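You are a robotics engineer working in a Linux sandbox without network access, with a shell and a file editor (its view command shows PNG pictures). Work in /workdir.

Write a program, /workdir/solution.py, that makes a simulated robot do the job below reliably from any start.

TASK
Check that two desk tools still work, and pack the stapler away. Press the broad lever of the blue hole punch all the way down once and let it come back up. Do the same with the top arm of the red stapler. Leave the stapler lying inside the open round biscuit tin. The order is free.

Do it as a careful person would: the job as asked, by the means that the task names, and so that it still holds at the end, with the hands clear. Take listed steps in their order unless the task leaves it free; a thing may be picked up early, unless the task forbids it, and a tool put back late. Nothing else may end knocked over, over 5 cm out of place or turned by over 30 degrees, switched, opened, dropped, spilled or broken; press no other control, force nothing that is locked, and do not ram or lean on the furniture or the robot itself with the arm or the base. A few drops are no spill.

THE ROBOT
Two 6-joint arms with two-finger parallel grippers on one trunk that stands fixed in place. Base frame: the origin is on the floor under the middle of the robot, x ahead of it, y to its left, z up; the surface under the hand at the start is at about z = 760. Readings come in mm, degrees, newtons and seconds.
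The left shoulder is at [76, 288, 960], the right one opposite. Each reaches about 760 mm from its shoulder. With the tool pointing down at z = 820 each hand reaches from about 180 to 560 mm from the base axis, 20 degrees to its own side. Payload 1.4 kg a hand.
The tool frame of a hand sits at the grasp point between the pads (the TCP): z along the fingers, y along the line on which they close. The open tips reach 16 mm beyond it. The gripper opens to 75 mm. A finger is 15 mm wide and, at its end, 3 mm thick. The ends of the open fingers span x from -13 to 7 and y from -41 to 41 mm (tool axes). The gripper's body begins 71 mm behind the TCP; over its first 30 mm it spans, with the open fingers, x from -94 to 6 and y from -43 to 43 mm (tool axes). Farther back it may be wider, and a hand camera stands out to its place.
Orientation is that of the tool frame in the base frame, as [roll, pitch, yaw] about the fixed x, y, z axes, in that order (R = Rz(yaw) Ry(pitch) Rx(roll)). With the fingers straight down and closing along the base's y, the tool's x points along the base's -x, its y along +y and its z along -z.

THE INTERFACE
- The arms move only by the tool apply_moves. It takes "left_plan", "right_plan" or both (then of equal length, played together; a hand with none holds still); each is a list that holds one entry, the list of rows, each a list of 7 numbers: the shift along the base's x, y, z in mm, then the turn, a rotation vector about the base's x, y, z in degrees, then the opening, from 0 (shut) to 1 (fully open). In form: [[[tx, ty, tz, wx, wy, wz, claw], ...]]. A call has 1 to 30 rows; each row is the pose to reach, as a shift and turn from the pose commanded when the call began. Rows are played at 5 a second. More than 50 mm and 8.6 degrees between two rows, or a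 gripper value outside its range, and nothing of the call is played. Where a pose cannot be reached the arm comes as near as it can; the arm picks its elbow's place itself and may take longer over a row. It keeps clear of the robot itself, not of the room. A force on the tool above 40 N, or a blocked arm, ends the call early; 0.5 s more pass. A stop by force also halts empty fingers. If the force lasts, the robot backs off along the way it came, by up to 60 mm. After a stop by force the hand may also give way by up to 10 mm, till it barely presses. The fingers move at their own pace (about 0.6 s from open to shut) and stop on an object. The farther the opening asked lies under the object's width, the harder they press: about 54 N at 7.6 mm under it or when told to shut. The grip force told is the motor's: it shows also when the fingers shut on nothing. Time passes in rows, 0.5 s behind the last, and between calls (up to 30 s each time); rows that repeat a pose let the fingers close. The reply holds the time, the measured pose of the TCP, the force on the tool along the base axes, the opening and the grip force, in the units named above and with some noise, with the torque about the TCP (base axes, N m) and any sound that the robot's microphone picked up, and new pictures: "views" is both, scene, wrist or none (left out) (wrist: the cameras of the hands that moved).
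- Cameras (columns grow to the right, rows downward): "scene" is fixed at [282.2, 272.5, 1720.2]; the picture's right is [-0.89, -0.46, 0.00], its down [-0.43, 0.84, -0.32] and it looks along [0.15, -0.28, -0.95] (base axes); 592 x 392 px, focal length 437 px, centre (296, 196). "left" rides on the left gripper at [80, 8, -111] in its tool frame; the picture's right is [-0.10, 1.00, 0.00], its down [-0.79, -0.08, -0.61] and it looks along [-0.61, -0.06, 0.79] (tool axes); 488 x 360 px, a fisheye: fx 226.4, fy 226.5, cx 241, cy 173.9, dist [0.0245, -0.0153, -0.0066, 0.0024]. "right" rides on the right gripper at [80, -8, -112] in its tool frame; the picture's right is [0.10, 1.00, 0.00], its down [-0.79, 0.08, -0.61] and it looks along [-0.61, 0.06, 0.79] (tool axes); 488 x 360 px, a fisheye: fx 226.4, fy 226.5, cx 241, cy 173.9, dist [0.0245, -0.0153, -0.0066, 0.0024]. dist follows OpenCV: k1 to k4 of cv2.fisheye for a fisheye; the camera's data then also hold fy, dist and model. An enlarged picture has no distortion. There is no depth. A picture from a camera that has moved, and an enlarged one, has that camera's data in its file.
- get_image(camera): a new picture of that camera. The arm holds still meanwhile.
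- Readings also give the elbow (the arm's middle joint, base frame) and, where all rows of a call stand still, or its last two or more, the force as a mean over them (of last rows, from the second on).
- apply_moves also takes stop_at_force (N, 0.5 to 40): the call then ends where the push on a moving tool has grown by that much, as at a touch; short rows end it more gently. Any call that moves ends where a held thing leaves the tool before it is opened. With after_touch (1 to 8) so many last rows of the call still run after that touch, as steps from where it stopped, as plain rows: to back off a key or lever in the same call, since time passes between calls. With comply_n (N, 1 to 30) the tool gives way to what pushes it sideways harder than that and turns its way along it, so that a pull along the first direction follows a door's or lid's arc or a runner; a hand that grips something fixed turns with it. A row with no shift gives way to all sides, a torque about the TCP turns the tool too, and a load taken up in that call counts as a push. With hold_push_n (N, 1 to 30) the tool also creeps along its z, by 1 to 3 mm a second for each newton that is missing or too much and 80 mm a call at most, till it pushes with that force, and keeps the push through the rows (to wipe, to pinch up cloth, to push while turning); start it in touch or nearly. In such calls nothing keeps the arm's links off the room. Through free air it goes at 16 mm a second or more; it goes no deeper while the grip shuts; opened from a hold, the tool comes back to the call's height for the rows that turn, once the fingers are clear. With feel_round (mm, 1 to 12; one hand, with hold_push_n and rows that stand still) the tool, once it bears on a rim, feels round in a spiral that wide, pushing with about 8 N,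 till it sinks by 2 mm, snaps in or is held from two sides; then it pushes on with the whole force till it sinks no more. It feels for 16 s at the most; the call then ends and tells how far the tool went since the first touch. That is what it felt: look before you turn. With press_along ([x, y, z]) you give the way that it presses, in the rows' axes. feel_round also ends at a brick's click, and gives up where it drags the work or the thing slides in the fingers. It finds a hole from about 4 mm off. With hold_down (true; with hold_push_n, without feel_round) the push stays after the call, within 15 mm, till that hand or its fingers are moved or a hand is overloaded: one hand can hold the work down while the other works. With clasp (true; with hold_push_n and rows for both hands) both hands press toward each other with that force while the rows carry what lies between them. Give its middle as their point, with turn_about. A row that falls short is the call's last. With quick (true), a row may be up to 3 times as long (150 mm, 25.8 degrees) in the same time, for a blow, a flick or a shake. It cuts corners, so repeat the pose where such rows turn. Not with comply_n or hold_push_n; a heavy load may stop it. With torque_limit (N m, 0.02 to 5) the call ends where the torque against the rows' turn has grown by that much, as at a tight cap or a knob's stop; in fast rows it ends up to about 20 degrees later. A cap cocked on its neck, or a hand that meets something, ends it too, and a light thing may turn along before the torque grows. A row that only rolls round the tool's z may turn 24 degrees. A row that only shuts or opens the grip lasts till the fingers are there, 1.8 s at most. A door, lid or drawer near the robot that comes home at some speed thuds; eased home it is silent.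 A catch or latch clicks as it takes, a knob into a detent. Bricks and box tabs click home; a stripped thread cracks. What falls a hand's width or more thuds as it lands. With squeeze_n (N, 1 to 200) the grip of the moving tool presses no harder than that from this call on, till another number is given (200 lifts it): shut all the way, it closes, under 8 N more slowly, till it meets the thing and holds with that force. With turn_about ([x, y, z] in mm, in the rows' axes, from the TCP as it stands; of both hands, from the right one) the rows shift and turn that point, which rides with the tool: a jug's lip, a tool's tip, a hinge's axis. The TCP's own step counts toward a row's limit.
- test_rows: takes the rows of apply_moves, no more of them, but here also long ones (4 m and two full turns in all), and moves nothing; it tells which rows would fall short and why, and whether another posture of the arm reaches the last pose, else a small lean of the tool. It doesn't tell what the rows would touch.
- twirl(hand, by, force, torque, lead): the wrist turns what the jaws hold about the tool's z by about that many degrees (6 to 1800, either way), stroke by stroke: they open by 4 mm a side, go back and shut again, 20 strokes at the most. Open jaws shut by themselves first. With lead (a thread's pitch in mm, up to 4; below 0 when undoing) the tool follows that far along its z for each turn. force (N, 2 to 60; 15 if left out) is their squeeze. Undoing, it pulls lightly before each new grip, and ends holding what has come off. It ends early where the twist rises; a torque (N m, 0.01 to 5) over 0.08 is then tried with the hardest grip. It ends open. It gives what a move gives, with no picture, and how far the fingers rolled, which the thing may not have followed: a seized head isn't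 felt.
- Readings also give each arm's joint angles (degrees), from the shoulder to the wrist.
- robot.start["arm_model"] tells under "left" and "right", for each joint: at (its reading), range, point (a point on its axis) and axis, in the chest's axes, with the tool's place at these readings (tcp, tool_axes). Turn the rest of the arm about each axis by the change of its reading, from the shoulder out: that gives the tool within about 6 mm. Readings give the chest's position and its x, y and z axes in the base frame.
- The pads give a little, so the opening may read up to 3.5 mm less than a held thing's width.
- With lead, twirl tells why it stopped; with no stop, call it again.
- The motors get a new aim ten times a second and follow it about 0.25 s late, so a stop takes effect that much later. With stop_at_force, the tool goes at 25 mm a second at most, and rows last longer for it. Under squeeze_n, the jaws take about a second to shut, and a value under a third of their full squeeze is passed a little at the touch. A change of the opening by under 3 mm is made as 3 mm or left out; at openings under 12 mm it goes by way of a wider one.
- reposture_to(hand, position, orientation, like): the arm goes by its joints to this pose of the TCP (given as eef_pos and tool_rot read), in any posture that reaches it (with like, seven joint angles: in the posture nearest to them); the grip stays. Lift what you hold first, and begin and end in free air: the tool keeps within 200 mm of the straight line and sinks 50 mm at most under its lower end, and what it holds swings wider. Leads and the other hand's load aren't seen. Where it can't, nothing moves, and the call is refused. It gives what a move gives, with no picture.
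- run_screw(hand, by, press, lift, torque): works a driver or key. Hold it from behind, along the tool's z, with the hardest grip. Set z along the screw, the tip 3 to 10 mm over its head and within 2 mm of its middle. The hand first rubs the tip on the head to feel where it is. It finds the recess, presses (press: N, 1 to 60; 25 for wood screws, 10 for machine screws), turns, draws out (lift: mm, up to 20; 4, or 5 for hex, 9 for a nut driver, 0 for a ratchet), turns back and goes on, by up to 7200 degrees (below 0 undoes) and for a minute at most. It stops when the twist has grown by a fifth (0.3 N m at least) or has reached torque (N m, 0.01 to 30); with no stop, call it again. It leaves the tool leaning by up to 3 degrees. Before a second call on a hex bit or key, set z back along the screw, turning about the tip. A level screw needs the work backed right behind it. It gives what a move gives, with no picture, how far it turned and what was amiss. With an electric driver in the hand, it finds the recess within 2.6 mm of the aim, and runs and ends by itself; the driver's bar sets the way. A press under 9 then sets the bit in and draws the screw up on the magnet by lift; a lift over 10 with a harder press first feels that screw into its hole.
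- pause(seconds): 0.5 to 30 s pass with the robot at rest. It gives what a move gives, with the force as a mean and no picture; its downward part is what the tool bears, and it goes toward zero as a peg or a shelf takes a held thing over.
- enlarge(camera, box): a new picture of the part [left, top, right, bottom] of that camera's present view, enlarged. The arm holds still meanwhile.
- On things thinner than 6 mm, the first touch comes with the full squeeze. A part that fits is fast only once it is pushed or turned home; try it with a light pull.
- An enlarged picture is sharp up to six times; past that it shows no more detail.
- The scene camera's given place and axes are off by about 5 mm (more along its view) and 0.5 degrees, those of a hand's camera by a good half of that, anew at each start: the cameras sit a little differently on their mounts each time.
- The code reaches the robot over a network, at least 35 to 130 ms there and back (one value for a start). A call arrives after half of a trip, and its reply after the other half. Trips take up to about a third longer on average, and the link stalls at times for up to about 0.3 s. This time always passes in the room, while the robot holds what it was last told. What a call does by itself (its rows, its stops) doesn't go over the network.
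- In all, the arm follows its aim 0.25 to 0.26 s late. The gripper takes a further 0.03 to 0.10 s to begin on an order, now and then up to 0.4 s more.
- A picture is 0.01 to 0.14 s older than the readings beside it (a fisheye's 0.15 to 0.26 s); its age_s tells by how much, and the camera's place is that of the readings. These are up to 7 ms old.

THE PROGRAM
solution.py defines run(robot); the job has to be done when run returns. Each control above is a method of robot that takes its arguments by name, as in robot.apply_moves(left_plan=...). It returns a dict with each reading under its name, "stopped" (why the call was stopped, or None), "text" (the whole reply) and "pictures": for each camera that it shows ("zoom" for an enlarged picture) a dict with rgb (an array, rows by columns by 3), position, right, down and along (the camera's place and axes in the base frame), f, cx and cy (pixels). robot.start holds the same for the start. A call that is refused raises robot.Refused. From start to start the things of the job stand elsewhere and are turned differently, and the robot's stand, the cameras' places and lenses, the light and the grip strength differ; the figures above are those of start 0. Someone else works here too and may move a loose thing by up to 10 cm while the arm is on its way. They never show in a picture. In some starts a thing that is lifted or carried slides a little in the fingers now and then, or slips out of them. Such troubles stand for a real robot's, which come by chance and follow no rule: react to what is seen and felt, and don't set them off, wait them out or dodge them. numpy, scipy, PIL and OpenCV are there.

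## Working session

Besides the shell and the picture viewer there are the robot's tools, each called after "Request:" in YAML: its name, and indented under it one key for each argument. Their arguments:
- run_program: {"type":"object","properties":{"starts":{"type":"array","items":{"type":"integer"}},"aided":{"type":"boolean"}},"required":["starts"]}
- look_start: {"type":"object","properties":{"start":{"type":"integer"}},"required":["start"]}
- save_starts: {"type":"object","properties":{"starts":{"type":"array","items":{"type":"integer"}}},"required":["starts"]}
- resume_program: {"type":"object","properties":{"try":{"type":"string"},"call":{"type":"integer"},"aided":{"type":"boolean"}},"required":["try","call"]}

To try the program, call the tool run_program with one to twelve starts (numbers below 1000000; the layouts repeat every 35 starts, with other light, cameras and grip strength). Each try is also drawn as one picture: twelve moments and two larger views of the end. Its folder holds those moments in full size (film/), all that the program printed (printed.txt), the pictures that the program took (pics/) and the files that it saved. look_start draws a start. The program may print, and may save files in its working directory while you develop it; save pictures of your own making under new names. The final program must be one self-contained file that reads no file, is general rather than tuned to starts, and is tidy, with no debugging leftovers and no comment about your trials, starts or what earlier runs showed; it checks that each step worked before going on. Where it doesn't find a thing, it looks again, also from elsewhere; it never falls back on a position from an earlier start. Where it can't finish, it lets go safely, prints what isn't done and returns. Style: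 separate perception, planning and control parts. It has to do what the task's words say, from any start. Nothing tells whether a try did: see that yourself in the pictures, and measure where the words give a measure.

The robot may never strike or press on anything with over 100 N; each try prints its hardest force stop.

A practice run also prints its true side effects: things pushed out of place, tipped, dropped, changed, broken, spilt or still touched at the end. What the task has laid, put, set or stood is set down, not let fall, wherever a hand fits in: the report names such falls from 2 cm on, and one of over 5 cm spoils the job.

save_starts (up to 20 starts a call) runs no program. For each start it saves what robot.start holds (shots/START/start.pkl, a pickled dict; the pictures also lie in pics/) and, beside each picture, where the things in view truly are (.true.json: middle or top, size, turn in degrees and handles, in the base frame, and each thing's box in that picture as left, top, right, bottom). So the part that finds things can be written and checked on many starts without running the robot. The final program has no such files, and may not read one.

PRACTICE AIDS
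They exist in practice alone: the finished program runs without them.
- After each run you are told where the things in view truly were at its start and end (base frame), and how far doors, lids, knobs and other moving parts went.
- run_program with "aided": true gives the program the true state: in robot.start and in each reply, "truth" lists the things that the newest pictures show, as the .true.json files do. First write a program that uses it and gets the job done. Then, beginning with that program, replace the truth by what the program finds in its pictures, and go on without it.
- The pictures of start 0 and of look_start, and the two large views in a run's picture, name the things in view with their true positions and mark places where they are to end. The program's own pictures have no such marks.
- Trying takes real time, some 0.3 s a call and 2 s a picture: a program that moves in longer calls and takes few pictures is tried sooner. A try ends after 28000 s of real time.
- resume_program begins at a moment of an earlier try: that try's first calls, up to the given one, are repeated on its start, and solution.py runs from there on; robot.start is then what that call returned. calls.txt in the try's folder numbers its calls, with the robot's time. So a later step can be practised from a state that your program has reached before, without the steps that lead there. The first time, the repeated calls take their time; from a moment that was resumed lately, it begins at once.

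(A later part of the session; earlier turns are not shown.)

Request:
run_program:
  starts: [10010,10011,10012,10013,10014,10015,10016,10017,10018,10019,10020,10021]

```text
start 10010: the program ran to its end; ended at 233 s after 172 calls; force stops 0; side effects: none; picture: runs/038_start10010/film.png
truly, at the start (base frame, mm): hole punch lever middle [530.0, 0.0, 818.0], turned to -0.0 degrees (shut 0.0, open 16.0); stapler arm middle [505.0, -152.0, 801.0], turned to -0.0 degrees (shut 0.0, open 9.0); stapler middle [506.0, -151.0, 776.0], turned -153.0 degrees; biscuit tin middle [499.0, 232.0, 802.0], turned 10.0 degrees; hole punch middle [540.0, 0.0, 779.0], turned -90.0 degrees; grey board middle [745.0, -155.0, 761.0], turned -4.0 degrees; ruler middle [730.0, -560.0, 761.0], turned -88.0 degrees
truly, at the end (base frame, mm): hole punch lever middle [530.0, 0.0, 818.0], turned to -0.0 degrees (shut 0.0, open 16.0); stapler arm middle [514.0, 225.0, 805.0], turned to -0.0 degrees (shut 0.0, open 9.0); stapler middle [513.0, 225.0, 780.0], turned -10.0 degrees; biscuit tin middle [499.0, 232.0, 802.0], turned 10.0 degrees; lid middle [520.0, 480.0, 777.0], turned -90.0 degrees
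truly, parts that move: hole punch lever turns from 0 (shut) to 16 (open) degrees: -0 at the start, -0 to 16 on the way, -0 at the end; stapler arm turns from 0 (shut) to 9 (open) degrees: -0 at the start, -0 to 9 on the way, -0 at the end
Done.

start 10011: the program ran to its end; ended at 150 s after 119 calls; force stops 0; side effects: none; picture: runs/038_start10011/film.png
truly, at the start (base frame, mm): hole punch lever middle [430.0, -50.0, 818.0], turned to -0.0 degrees (shut 0.0, open 16.0); stapler arm middle [375.0, -278.0, 801.0], turned to -0.0 degrees (shut 0.0, open 9.0); stapler middle [376.0, -279.0, 776.0], turned 121.0 degrees; biscuit tin middle [396.0, 162.0, 802.0], turned 50.0 degrees; lid middle [420.0, 430.0, 777.0], turned -90.0 degrees; hole punch middle [440.0, -50.0, 779.0], turned -90.0 degrees; glue pot middle [655.0, 335.0, 783.0], turned -90.0 degrees; grey board middle [645.0, -205.0, 761.0], turned -4.0 degrees; bone folder middle [654.0, 152.0, 763.0], turned -78.0 degrees; sponge middle [665.0, 480.0, 775.0]; eraser middle [630.0, -40.0, 766.0], turned -65.0 degrees; foil sheet middle [774.0, 315.0, 761.0], its own corners [[726.0, 390.0, 761.0], [723.0, 241.0, 760.0], [823.0, 239.0, 760.0], [825.0, 389.0, 761.0]], 100% lying open; iron weight middle [778.0, -338.0, 799.0], turned -90.0 degrees; ruler middle [630.0, -610.0, 761.0], turned -88.0 degrees; pencil middle [685.0, -25.0, 764.0], turned -96.0 degrees; cotton rag middle [646.0, 624.0, 770.0], its own corners [[684.0, 668.0, 761.0], [737.0, 605.0, 761.0], [581.0, 543.0, 761.0], [607.0, 651.0, 765.0]], 64% lying open
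truly, at the end (base frame, mm): hole punch lever middle [430.0, -50.0, 818.0], turned to -0.0 degrees (shut 0.0, open 16.0); stapler arm middle [392.0, 165.0, 805.0], turned to -0.0 degrees (shut 0.0, open 9.0); stapler middle [393.0, 166.0, 780.0], turned -130.0 degrees; biscuit tin middle [396.0, 162.0, 802.0], turned 49.0 degrees; lid middle [420.0, 430.0, 777.0], turned -90.0 degrees; ruler middle [630.0, -610.0, 761.0], turned -88.0 degrees; sponge middle [665.0, 480.0, 775.0]; cotton rag middle [646.0, 624.0, 770.0], its own corners [[684.0, 668.0, 761.0], [737.0, 605.0, 761.0], [581.0, 543.0, 761.0], [607.0, 651.0, 765.0]], 64% lying open; glue pot middle [655.0, 335.0, 783.0], turned -90.0 degrees
truly, parts that move: hole punch lever turns from 0 (shut) to 16 (open) degrees: -0 at the start, -0 to 16 on the way, -0 at the end; stapler arm turns from 0 (shut) to 9 (open) degrees: -0 at the start, -0 to 9 on the way, -0 at the end
Done.

start 10012: the program ran to its end; ended at 206 s after 160 calls; force stops 0; side effects: none; picture: runs/038_start10012/film.png
truly, at the start (base frame, mm): hole punch lever middle [430.0, 0.0, 818.0], turned to -0.0 degrees (shut 0.0, open 16.0); stapler arm middle [444.0, -128.0, 801.0], turned to -0.0 degrees (shut 0.0, open 9.0); stapler middle [443.0, -128.0, 776.0], turned -8.0 degrees; biscuit tin middle [405.0, 223.0, 802.0], turned -63.0 degrees; lid middle [420.0, 480.0, 777.0], turned -90.0 degrees; glue pot middle [655.0, 385.0, 783.0], turned -90.0 degrees; bone folder middle [654.0, 202.0, 763.0], turned -78.0 degrees; grey board middle [645.0, -155.0, 761.0], turned -4.0 degrees; hole punch middle [440.0, 0.0, 779.0], turned -90.0 degrees; sponge middle [665.0, 530.0, 775.0]; ruler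 middle [630.0, -560.0, 761.0], turned -88.0 degrees; eraser middle [630.0, 10.0, 766.0], turned -65.0 degrees; iron weight middle [778.0, -288.0, 799.0], turned -90.0 degrees; foil sheet middle [774.0, 365.0, 761.0], its own corners [[726.0, 440.0, 761.0], [723.0, 291.0, 760.0], [823.0, 289.0, 760.0], [825.0, 439.0, 761.0]], 100% lying open; pencil middle [685.0, 25.0, 764.0], turned -96.0 degrees
truly, at the end (base frame, mm): hole punch lever middle [430.0, 0.0, 818.0], turned to -0.0 degrees (shut 0.0, open 16.0); stapler arm middle [411.0, 224.0, 805.0], turned to -0.0 degrees (shut 0.0, open 9.0); stapler middle [409.0, 224.0, 780.0], turned -11.0 degrees; biscuit tin middle [405.0, 223.0, 802.0], turned -63.0 degrees; lid middle [420.0, 480.0, 777.0], turned -90.0 degrees; ruler middle [630.0, -560.0, 761.0], turned -88.0 degrees; glue pot middle [655.0, 385.0, 783.0], turned -90.0 degrees; sponge middle [665.0, 530.0, 775.0]; cotton rag middle [646.0, 674.0, 770.0], its own corners [[684.0, 718.0, 761.0], [737.0, 655.0, 761.0], [581.0, 593.0, 761.0], [607.0, 701.0, 765.0]], 64% lying open
truly, parts that move: hole punch lever turns from 0 (shut) to 16 (open) degrees: -0 at the start, -0 to 16 on the way, -0 at the end; stapler arm turns from 0 (shut) to 9 (open) degrees: -0 at the start, -0 to 9 on the way, -0 at the end
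Done.

start 10013: the program ran to its end; ended at 158 s after 119 calls; force stops 0; side effects: none; picture: runs/038_start10013/film.png
truly, at the start (base frame, mm): hole punch lever middle [480.0, -50.0, 818.0], turned to -0.0 degrees (shut 0.0, open 16.0); stapler arm middle [408.0, -239.0, 801.0], turned to -0.0 degrees (shut 0.0, open 9.0); stapler middle [407.0, -238.0, 776.0], turned -63.0 degrees; biscuit tin middle [448.0, 159.0, 802.0], turned -124.0 degrees; lid middle [470.0, 430.0, 777.0], turned -90.0 degrees; hole punch middle [490.0, -50.0, 779.0], turned -90.0 degrees; glue pot middle [705.0, 335.0, 783.0], turned -90.0 degrees; grey board middle [695.0, -205.0, 761.0], turned -4.0 degrees; bone folder middle [704.0, 152.0, 763.0], turned -78.0 degrees; sponge middle [715.0, 480.0, 775.0]; eraser middle [680.0, -40.0, 766.0], turned -65.0 degrees; ruler middle [680.0, -610.0, 761.0], turned -88.0 degrees; foil sheet middle [824.0, 315.0, 761.0], its own corners [[776.0, 390.0, 761.0], [773.0, 241.0, 760.0], [873.0, 239.0, 760.0], [875.0, 389.0, 761.0]], 100% lying open; iron weight middle [828.0, -338.0, 799.0], turned -90.0 degrees
truly, at the end (base frame, mm): hole punch lever middle [480.0, -50.0, 818.0], turned to -0.0 degrees (shut 0.0, open 16.0); stapler arm middle [450.0, 163.0, 805.0], turned to -0.0 degrees (shut 0.0, open 9.0); stapler middle [449.0, 162.0, 780.0], turned 50.0 degrees; biscuit tin middle [448.0, 159.0, 802.0], turned -124.0 degrees; lid middle [470.0, 430.0, 777.0], turned -90.0 degrees
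truly, parts that move: hole punch lever turns from 0 (shut) to 16 (open) degrees: -0 at the start, -0 to 16 on the way, -0 at the end; stapler arm turns from 0 (shut) to 9 (open) degrees: -0 at the start, -0 to 9 on the way, -0 at the end
Done.

start 10014: the program ran to its end; ended at 362 s after 268 calls; force stops 0; side effects: none; picture: runs/038_start10014/film.png
truly, at the start (base frame, mm): hole punch lever middle [430.0, 0.0, 818.0], turned to -0.0 degrees (shut 0.0, open 16.0); stapler arm middle [384.0, -142.0, 801.0], turned to -0.0 degrees (shut 0.0, open 9.0); stapler middle [385.0, -141.0, 776.0], turned -150.0 degrees; biscuit tin middle [475.0, 198.0, 802.0], turned 175.0 degrees; grey board middle [645.0, -155.0, 761.0], turned -4.0 degrees; hole punch middle [440.0, 0.0, 779.0], turned -90.0 degrees; ruler middle [630.0, -560.0, 761.0], turned -88.0 degrees; iron weight middle [778.0, -288.0, 799.0], turned -90.0 degrees; eraser middle [630.0, 10.0, 766.0], turned -65.0 degrees
truly, at the end (base frame, mm): hole punch lever middle [430.0, 0.0, 818.0], turned to -0.0 degrees (shut 0.0, open 16.0); stapler arm middle [478.0, 196.0, 805.0], turned to -0.0 degrees (shut 0.0, open 9.0); stapler middle [479.0, 196.0, 780.0], turned 169.0 degrees; biscuit tin middle [475.0, 198.0, 802.0], turned 175.0 degrees; lid middle [420.0, 480.0, 777.0], turned -90.0 degrees; ruler middle [630.0, -560.0, 761.0], turned -88.0 degrees; sponge middle [665.0, 530.0, 775.0]; glue pot middle [655.0, 385.0, 783.0], turned -90.0 degrees; cotton rag middle [646.0, 674.0, 770.0], its own corners [[684.0, 718.0, 761.0], [737.0, 655.0, 761.0], [581.0, 593.0, 761.0], [607.0, 701.0, 765.0]], 64% lying open
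truly, parts that move: hole punch lever turns from 0 (shut) to 16 (open) degrees: -0 at the start, -0 to 16 on the way, -0 at the end; stapler arm turns from 0 (shut) to 9 (open) degrees: -0 at the start, -0 to 9 on the way, -0 at the end; front board turns from 90 (shut) to 0 (open) degrees: 0 at the start, 0 to 0 on the way, 0 at the end
Setback: the stapler is not where it was.
Setback: the stapler has slid down in the fingers.
Done.

start 10015: the program ran to its end; ended at 212 s after 163 calls; force stops 0; side effects: none; picture: runs/038_start10015/film.png
truly, at the start (base frame, mm): hole punch lever middle [480.0, -50.0, 818.0], turned to -0.0 degrees (shut 0.0, open 16.0); stapler arm middle [528.0, -253.0, 801.0], turned to -0.0 degrees (shut 0.0, open 9.0); stapler middle [527.0, -252.0, 776.0], turned -30.0 degrees; biscuit tin middle [472.0, 172.0, 802.0], turned 81.0 degrees; lid middle [470.0, 430.0, 777.0], turned -90.0 degrees; hole punch middle [490.0, -50.0, 779.0], turned -90.0 degrees; glue pot middle [705.0, 335.0, 783.0], turned -90.0 degrees; grey board middle [695.0, -205.0, 761.0], turned -4.0 degrees; bone folder middle [704.0, 152.0, 763.0], turned -78.0 degrees; sponge middle [715.0, 480.0, 775.0]; eraser middle [680.0, -40.0, 766.0], turned -65.0 degrees; ruler middle [680.0, -610.0, 761.0], turned -88.0 degrees; iron weight middle [828.0, -338.0, 799.0], turned -90.0 degrees; foil sheet middle [824.0, 315.0, 761.0], its own corners [[776.0, 390.0, 761.0], [773.0, 241.0, 760.0], [873.0, 239.0, 760.0], [875.0, 389.0, 761.0]], 100% lying open
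truly, at the end (base frame, mm): hole punch lever middle [480.0, -50.0, 818.0], turned to -0.0 degrees (shut 0.0, open 16.0); stapler arm middle [476.0, 175.0, 805.0], turned to -0.0 degrees (shut 0.0, open 9.0); stapler middle [477.0, 175.0, 780.0], turned 161.0 degrees; biscuit tin middle [472.0, 172.0, 802.0], turned 81.0 degrees; lid middle [470.0, 430.0, 777.0], turned -90.0 degrees
truly, parts that move: hole punch lever turns from 0 (shut) to 16 (open) degrees: -0 at the start, -0 to 16 on the way, -0 at the end; stapler arm turns from 0 (shut) to 9 (open) degrees: -0 at the start, -0 to 9 on the way, -0 at the end
Done.

start 10016: the program ran to its end; ended at 174 s after 124 calls; force stops 0; side effects: none; picture: runs/038_start10016/film.png
truly, at the start (base frame, mm): hole punch lever middle [530.0, -100.0, 818.0], turned to -0.0 degrees (shut 0.0, open 16.0); stapler arm middle [445.0, -271.0, 801.0], turned to -0.0 degrees (shut 0.0, open 9.0); stapler middle [446.0, -270.0, 776.0], turned -112.0 degrees; biscuit tin middle [488.0, 132.0, 802.0], turned -69.0 degrees; lid middle [520.0, 380.0, 777.0], turned -90.0 degrees; hole punch middle [540.0, -100.0, 779.0], turned -90.0 degrees; grey board middle [745.0, -255.0, 761.0], turned -4.0 degrees; glue pot middle [755.0, 285.0, 783.0], turned -90.0 degrees; sponge middle [765.0, 430.0, 775.0]; eraser middle [730.0, -90.0, 766.0], turned -65.0 degrees; bone folder middle [754.0, 102.0, 763.0], turned -78.0 degrees
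truly, at the end (base frame, mm): hole punch lever middle [530.0, -100.0, 818.0], turned to -0.0 degrees (shut 0.0, open 16.0); stapler arm middle [492.0, 129.0, 805.0], turned to -0.0 degrees (shut 0.0, open 9.0); stapler middle [493.0, 130.0, 780.0], turned -129.0 degrees; biscuit tin middle [488.0, 132.0, 802.0], turned -69.0 degrees; lid middle [520.0, 380.0, 777.0], turned -90.0 degrees
truly, parts that move: hole punch lever turns from 0 (shut) to 16 (open) degrees: -0 at the start, -0 to 16 on the way, -0 at the end; stapler arm turns from 0 (shut) to 9 (open) degrees: -0 at the start, -0 to 9 on the way, -0 at the end
Done.

start 10017: the program ran to its end; ended at 204 s after 157 calls; force stops 0; side effects: none; picture: runs/038_start10017/film.png
truly, at the start (base frame, mm): hole punch lever middle [480.0, 0.0, 818.0], turned to -0.0 degrees (shut 0.0, open 16.0); stapler arm middle [546.0, -188.0, 801.0], turned to -0.0 degrees (shut 0.0, open 9.0); stapler middle [545.0, -189.0, 776.0], turned 32.0 degrees; biscuit tin middle [438.0, 200.0, 802.0], turned -9.0 degrees; lid middle [470.0, 480.0, 777.0], turned -90.0 degrees; glue pot middle [705.0, 385.0, 783.0], turned -90.0 degrees; hole punch middle [490.0, 0.0, 779.0], turned -90.0 degrees; bone folder middle [704.0, 202.0, 763.0], turned -78.0 degrees; grey board middle [695.0, -155.0, 761.0], turned -4.0 degrees; ruler middle [680.0, -560.0, 761.0], turned -88.0 degrees; sponge middle [715.0, 530.0, 775.0]; eraser middle [680.0, 10.0, 766.0], turned -65.0 degrees; iron weight middle [828.0, -288.0, 799.0], turned -90.0 degrees; foil sheet middle [824.0, 365.0, 761.0], its own corners [[776.0, 440.0, 761.0], [773.0, 291.0, 760.0], [873.0, 289.0, 760.0], [875.0, 439.0, 761.0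]], 100% lying open; pencil middle [735.0, 25.0, 764.0], turned -96.0 degrees
truly, at the end (base frame, mm): hole punch lever middle [480.0, 0.0, 818.0], turned to -0.0 degrees (shut 0.0, open 16.0); stapler arm middle [437.0, 205.0, 805.0], turned to -0.0 degrees (shut 0.0, open 9.0); stapler middle [439.0, 204.0, 780.0], turned 160.0 degrees; biscuit tin middle [438.0, 200.0, 802.0], turned -9.0 degrees; lid middle [470.0, 480.0, 777.0], turned -90.0 degrees; ruler middle [680.0, -560.0, 761.0], turned -88.0 degrees
truly, parts that move: hole punch lever turns from 0 (shut) to 16 (open) degrees: -0 at the start, -0 to 16 on the way, -0 at the end; stapler arm turns from 0 (shut) to 9 (open) degrees: -0 at the start, -0 to 9 on the way, -0 at the end; third signature turns from 0 (shut) to 175 (open) degrees: -0 at the start, -0 to -0 on the way, -0 at the end; fifth signature turns from 0 (shut) to 175 (open) degrees: -0 at the start, -0 to -0 on the way, -0 at the end; fourth signature turns from 0 (shut) to 175 (open) degrees: -0 at the start, -0 to -0 on the way, -0 at the end
Done.

start 10018: the program ran to its end; ended at 154 s after 119 calls; force stops 0; side effects: none; picture: runs/038_start10018/film.png
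truly, at the start (base frame, mm): hole punch lever middle [480.0, -50.0, 818.0], turned to -0.0 degrees (shut 0.0, open 16.0); stapler arm middle [418.0, -270.0, 801.0], turned to -0.0 degrees (shut 0.0, open 9.0); stapler middle [417.0, -271.0, 776.0], turned 50.0 degrees; biscuit tin middle [454.0, 191.0, 802.0], turned 163.0 degrees; lid middle [470.0, 430.0, 777.0], turned -90.0 degrees; glue pot middle [705.0, 335.0, 783.0], turned -90.0 degrees; bone folder middle [705.0, 152.0, 763.0], turned -78.0 degrees; hole punch middle [490.0, -50.0, 779.0], turned -90.0 degrees; sponge middle [715.0, 480.0, 775.0]; foil sheet middle [824.0, 314.0, 761.0], its own corners [[776.0, 390.0, 761.0], [773.0, 240.0, 760.0], [873.0, 239.0, 760.0], [876.0, 388.0, 761.0]], 100% lying open
truly, at the end (base frame, mm): hole punch lever middle [480.0, -50.0, 818.0], turned to -0.0 degrees (shut 0.0, open 16.0); stapler arm middle [459.0, 201.0, 805.0], turned to -0.0 degrees (shut 0.0, open 9.0); stapler middle [458.0, 199.0, 780.0], turned 51.0 degrees; biscuit tin middle [454.0, 191.0, 802.0], turned 163.0 degrees; lid middle [470.0, 430.0, 777.0], turned -90.0 degrees
truly, parts that move: hole punch lever turns from 0 (shut) to 16 (open) degrees: -0 at the start, -0 to 16 on the way, -0 at the end; stapler arm turns from 0 (shut) to 9 (open) degrees: -0 at the start, -0 to 9 on the way, -0 at the end
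Done.

start 10019: the program ran to its end; ended at 155 s after 122 calls; force stops 0; side effects: none; picture: runs/038_start10019/film.png
truly, at the start (base frame, mm): hole punch lever middle [480.0, -50.0, 818.0], turned to -0.0 degrees (shut 0.0, open 16.0); stapler arm middle [398.0, -259.0, 801.0], turned to -0.0 degrees (shut 0.0, open 9.0); stapler middle [397.0, -260.0, 776.0], turned 63.0 degrees; biscuit tin middle [414.0, 217.0, 802.0], turned -91.0 degrees; lid middle [470.0, 430.0, 777.0], turned -90.0 degrees; hole punch middle [490.0, -50.0, 779.0], turned -90.0 degrees; glue pot middle [705.0, 335.0, 783.0], turned -90.0 degrees; grey board middle [695.0, -205.0, 761.0], turned -4.0 degrees; bone folder middle [704.0, 152.0, 763.0], turned -78.0 degrees; sponge middle [715.0, 480.0, 775.0]; eraser middle [680.0, -40.0, 766.0], turned -65.0 degrees; ruler middle [680.0, -610.0, 761.0], turned -88.0 degrees; foil sheet middle [824.0, 315.0, 761.0], its own corners [[776.0, 390.0, 761.0], [773.0, 241.0, 760.0], [873.0, 239.0, 760.0], [875.0, 389.0, 761.0]], 100% lying open; iron weight middle [828.0, -338.0, 799.0], turned -90.0 degrees
truly, at the end (base frame, mm): hole punch lever middle [480.0, -50.0, 818.0], turned to -0.0 degrees (shut 0.0, open 16.0); stapler arm middle [420.0, 222.0, 805.0], turned to -0.0 degrees (shut 0.0, open 9.0); stapler middle [420.0, 221.0, 780.0], turned 61.0 degrees; biscuit tin middle [414.0, 217.0, 802.0], turned -91.0 degrees; lid middle [470.0, 430.0, 777.0], turned -90.0 degrees
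truly, parts that move: hole punch lever turns from 0 (shut) to 16 (open) degrees: -0 at the start, -0 to 16 on the way, -0 at the end; stapler arm turns from 0 (shut) to 9 (open) degrees: -0 at the start, -0 to 9 on the way, -0 at the end
Done.

start 10020: the program ran to its end; ended at 311 s after 235 calls; force stops 0; side effects: none; picture: runs/038_start10020/film.png
truly, at the start (base frame, mm): hole punch lever middle [480.0, 0.0, 818.0], turned to -0.0 degrees (shut 0.0, open 16.0); stapler arm middle [546.0, -143.0, 801.0], turned to -0.0 degrees (shut 0.0, open 9.0); stapler middle [545.0, -144.0, 776.0], turned 57.0 degrees; biscuit tin middle [474.0, 208.0, 802.0], turned -35.0 degrees; lid middle [470.0, 480.0, 777.0], turned -90.0 degrees; hole punch middle [490.0, 0.0, 779.0], turned -90.0 degrees; glue pot middle [705.0, 385.0, 783.0], turned -90.0 degrees; bone folder middle [704.0, 202.0, 763.0], turned -78.0 degrees; grey board middle [695.0, -155.0, 761.0], turned -4.0 degrees; ruler middle [680.0, -560.0, 761.0], turned -88.0 degrees; sponge middle [715.0, 530.0, 775.0]; eraser middle [680.0, 10.0, 766.0], turned -65.0 degrees; iron weight middle [828.0, -288.0, 799.0], turned -90.0 degrees; foil sheet middle [824.0, 365.0, 761.0], its own corners [[776.0, 440.0, 761.0], [773.0, 291.0, 760.0], [873.0, 289.0, 760.0], [875.0, 439.0, 761.0]], 100% lying open
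truly, at the end (base frame, mm): hole punch lever middle [480.0, 0.0, 818.0], turned to -0.0 degrees (shut 0.0, open 16.0); stapler arm middle [476.0, 207.0, 805.0], turned to -0.0 degrees (shut 0.0, open 9.0); stapler middle [477.0, 207.0, 780.0], turned 170.0 degrees; biscuit tin middle [474.0, 208.0, 802.0], turned -35.0 degrees; lid middle [470.0, 480.0, 777.0], turned -90.0 degrees; ruler middle [680.0, -560.0, 761.0], turned -88.0 degrees
truly, parts that move: hole punch lever turns from 0 (shut) to 16 (open) degrees: -0 at the start, -0 to 16 on the way, -0 at the end; stapler arm turns from 0 (shut) to 9 (open) degrees: -0 at the start, -0 to 9 on the way, -0 at the end; third signature turns from 0 (shut) to 175 (open) degrees: -0 at the start, -0 to -0 on the way, -0 at the end; fifth signature turns from 0 (shut) to 175 (open) degrees: -0 at the start, -0 to -0 on the way, -0 at the end; fourth signature turns from 0 (shut) to 175 (open) degrees: -0 at the start, -0 to -0 on the way, -0 at the end; second signature turns from 0 (shut) to 175 (open) degrees: -0 at the start, -0 to -0 on the way, -0 at the end
Setback: stopped in row 7 (left hand): the held thing left the tool; the commanded pose is now the measured one.
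Done.

start 10021: the program ran to its end; ended at 216 s after 174 calls; force stops 0; side effects: none; picture: runs/038_start10021/film.png
truly, at the start (base frame, mm): hole punch lever middle [430.0, -50.0, 818.0], turned to -0.0 degrees (shut 0.0, open 16.0); stapler arm middle [411.0, -281.0, 801.0], turned to -0.0 degrees (shut 0.0, open 9.0); stapler middle [412.0, -282.0, 776.0], turned 113.0 degrees; biscuit tin middle [427.0, 151.0, 802.0], turned -174.0 degrees; lid middle [420.0, 430.0, 777.0], turned -90.0 degrees; hole punch middle [440.0, -50.0, 779.0], turned -90.0 degrees; glue pot middle [655.0, 335.0, 783.0], turned -90.0 degrees; grey board middle [645.0, -205.0, 761.0], turned -4.0 degrees; bone folder middle [654.0, 152.0, 763.0], turned -78.0 degrees; sponge middle [665.0, 480.0, 775.0]; eraser middle [630.0, -40.0, 766.0], turned -65.0 degrees; iron weight middle [778.0, -338.0, 799.0], turned -90.0 degrees; foil sheet middle [774.0, 315.0, 761.0], its own corners [[726.0, 390.0, 761.0], [723.0, 241.0, 760.0], [823.0, 239.0, 760.0], [825.0, 389.0, 761.0]], 100% lying open; ruler middle [630.0, -610.0, 761.0], turned -88.0 degrees; pencil middle [685.0, -25.0, 764.0], turned -96.0 degrees; cotton rag middle [646.0, 624.0, 770.0], its own corners [[684.0, 668.0, 761.0], [737.0, 605.0, 761.0], [581.0, 543.0, 761.0], [607.0, 651.0, 765.0]], 64% lying open
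truly, at the end (base frame, mm): hole punch lever middle [430.0, -50.0, 818.0], turned to -0.0 degrees (shut 0.0, open 16.0); stapler arm middle [426.0, 157.0, 805.0], turned to -0.0 degrees (shut 0.0, open 9.0); stapler middle [427.0, 158.0, 780.0], turned -130.0 degrees; biscuit tin middle [427.0, 151.0, 802.0], turned -174.0 degrees; lid middle [420.0, 430.0, 777.0], turned -90.0 degrees; ruler middle [630.0, -610.0, 761.0], turned -88.0 degrees; sponge middle [665.0, 480.0, 775.0]; cotton rag middle [646.0, 624.0, 770.0], its own corners [[684.0, 668.0, 761.0], [737.0, 605.0, 761.0], [581.0, 543.0, 761.0], [607.0, 651.0, 765.0]], 64% lying open; glue pot middle [655.0, 335.0, 783.0], turned -90.0 degrees
truly, parts that move: hole punch lever turns from 0 (shut) to 16 (open) degrees: -0 at the start, -0 to 16 on the way, -0 at the end; stapler arm turns from 0 (shut) to 9 (open) degrees: -0 at the start, -0 to 9 on the way, -0 at the end
Setback: the stapler is not where it was.
Setback: stopped in row 3 (right hand): the held thing left the tool; the commanded pose is now the measured one.
Done.
```

View /workdir/runs/038_start10020/film.png

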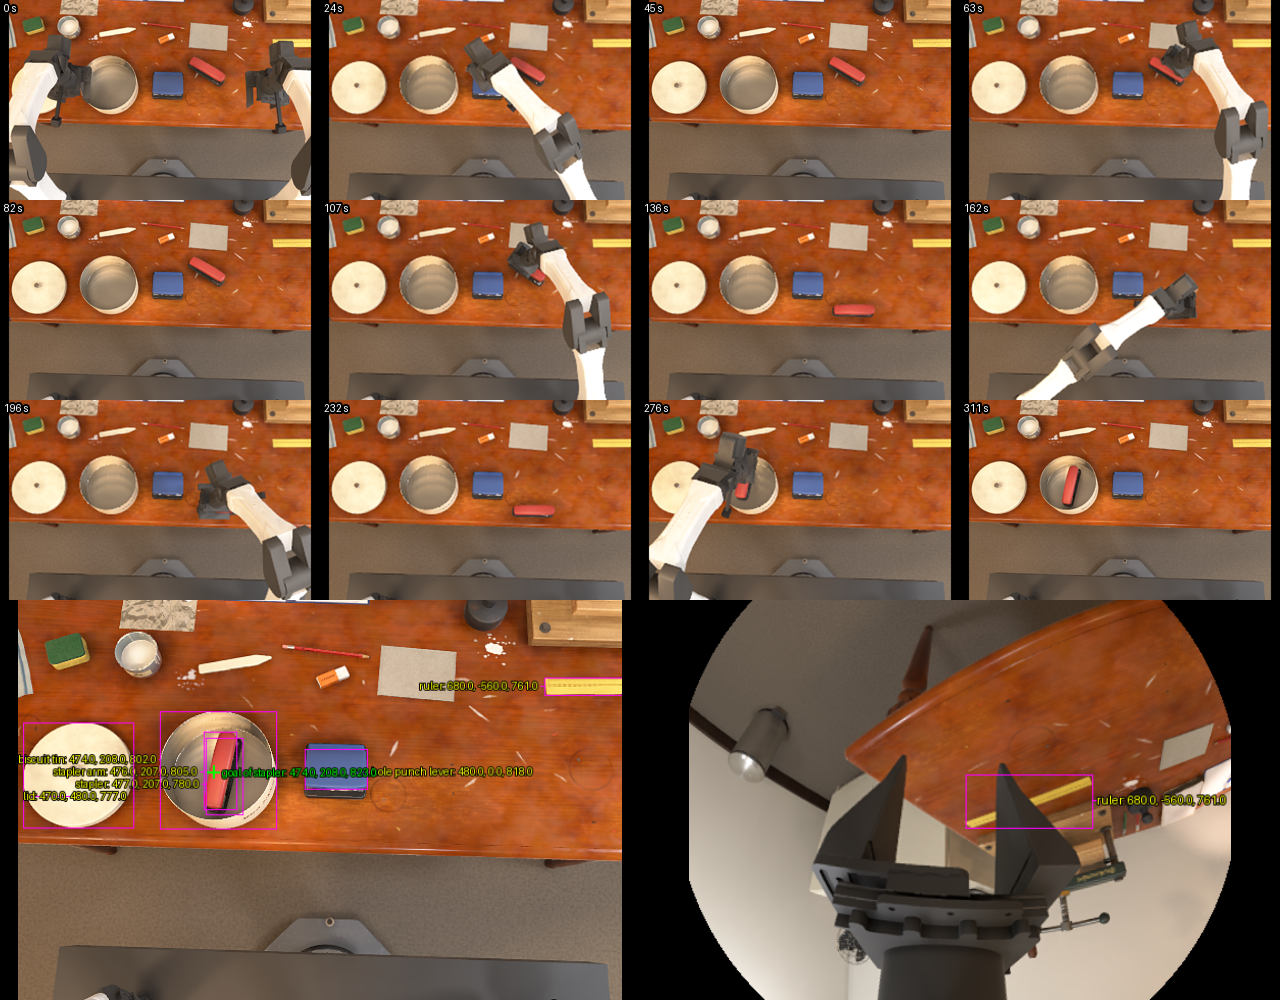

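View /workdir/runs/038_start10021/film.png

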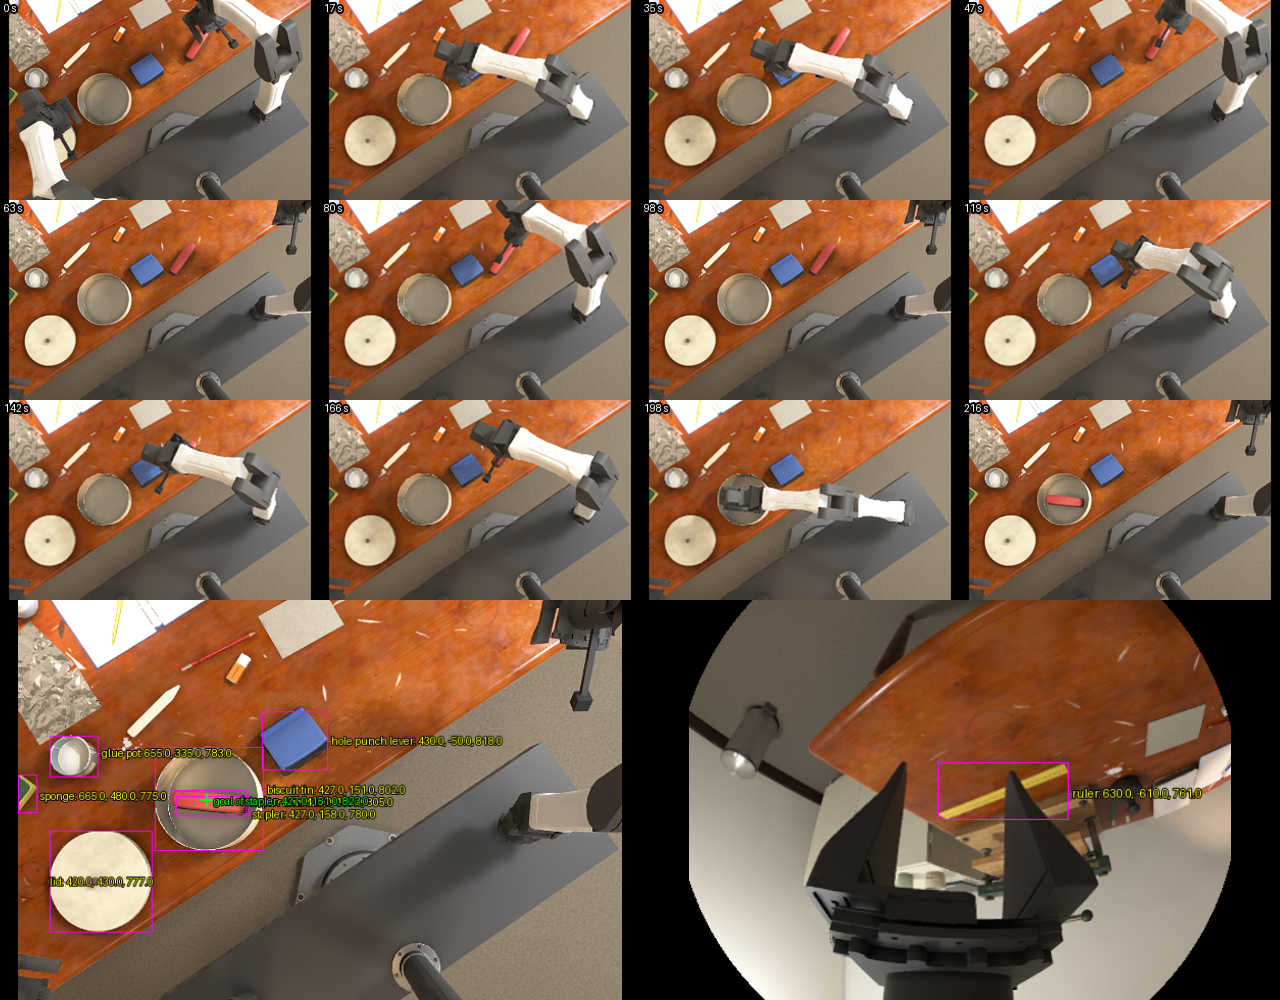

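```bash
cd /workdir && ls runs/038_start10020 && sed -n 120,175p runs/038_start10020/calls.txt | cut -c1-200; echo; sed -n 80,125p runs/038_start10021/calls.txt | cut -c1-200
```

```text
calls.txt
film
film.png
pics
printed.txt
solution.py
120 159.9 s apply_moves
121 161.7 s apply_moves
122 162.7 s pause
123 162.8 s get_image
124 165.4 s apply_moves
125 167.5 s pause
126 169.1 s apply_moves
127 170.7 s apply_moves
128 175.8 s apply_moves
129 175.9 s get_image
130 176.0 s enlarge
131 176.4 s enlarge
132 180.8 s apply_moves
133 185.6 s apply_moves
134 186.7 s pause
135 186.8 s get_image
136 188.2 s apply_moves
137 189.4 s apply_moves
138 190.4 s pause
139 190.5 s get_image
140 191.7 s apply_moves
141 192.9 s apply_moves
142 194.1 s apply_moves
143 195.9 s apply_moves
144 196.9 s pause
145 197.0 s get_image
146 198.6 s apply_moves
147 200.0 s apply_moves
148 201.1 s pause
149 201.2 s get_image
150 202.4 s apply_moves
151 204.2 s apply_moves
152 205.3 s pause
153 205.3 s get_image
154 207.3 s apply_moves
155 208.4 s apply_moves
156 209.5 s pause
157 209.6 s get_image
158 210.8 s apply_moves
159 212.1 s pause
160 212.2 s get_image
161 213.6 s apply_moves
162 214.8 s apply_moves
163 216.1 s apply_moves
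164 217.2 s apply_moves
165 218.4 s apply_moves
166 219.6 s apply_moves
167 221.0 s apply_moves
168 222.3 s apply_moves
169 224.6 s apply_moves
170 225.8 s apply_moves
171 227.7 s apply_moves
172 232.5 s apply_moves
173 232.6 s get_image
174 232.7 s enlarge
175 233.0 s enlarge

80 98.0 s get_image
81 98.1 s enlarge
82 98.4 s enlarge
83 103.0 s apply_moves
84 106.2 s apply_moves
85 107.2 s pause
86 107.3 s get_image
87 108.5 s apply_moves
88 109.6 s pause
89 109.6 s get_image
90 110.8 s apply_moves
91 112.6 s apply_moves
92 113.7 s pause
93 113.7 s get_image
94 115.5 s apply_moves
95 116.7 s apply_moves
96 117.8 s pause
97 117.8 s get_image
98 119.0 s apply_moves
99 120.8 s apply_moves
100 121.9 s pause
101 121.9 s get_image
102 123.8 s apply_moves
103 125.1 s apply_moves
104 127.1 s pause
105 128.7 s apply_moves
106 130.3 s apply_moves
107 132.8 s apply_moves
108 132.9 s get_image
109 133.0 s enlarge
110 133.4 s enlarge
111 138.5 s apply_moves
112 141.7 s apply_moves
113 142.8 s pause
114 142.8 s get_image
115 144.1 s apply_moves
116 145.2 s apply_moves
117 146.3 s pause
118 146.3 s get_image
119 147.6 s apply_moves
120 149.3 s apply_moves
121 150.4 s pause
122 150.4 s get_image
123 152.3 s apply_moves
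124 153.4 s apply_moves
125 154.5 s pause
```

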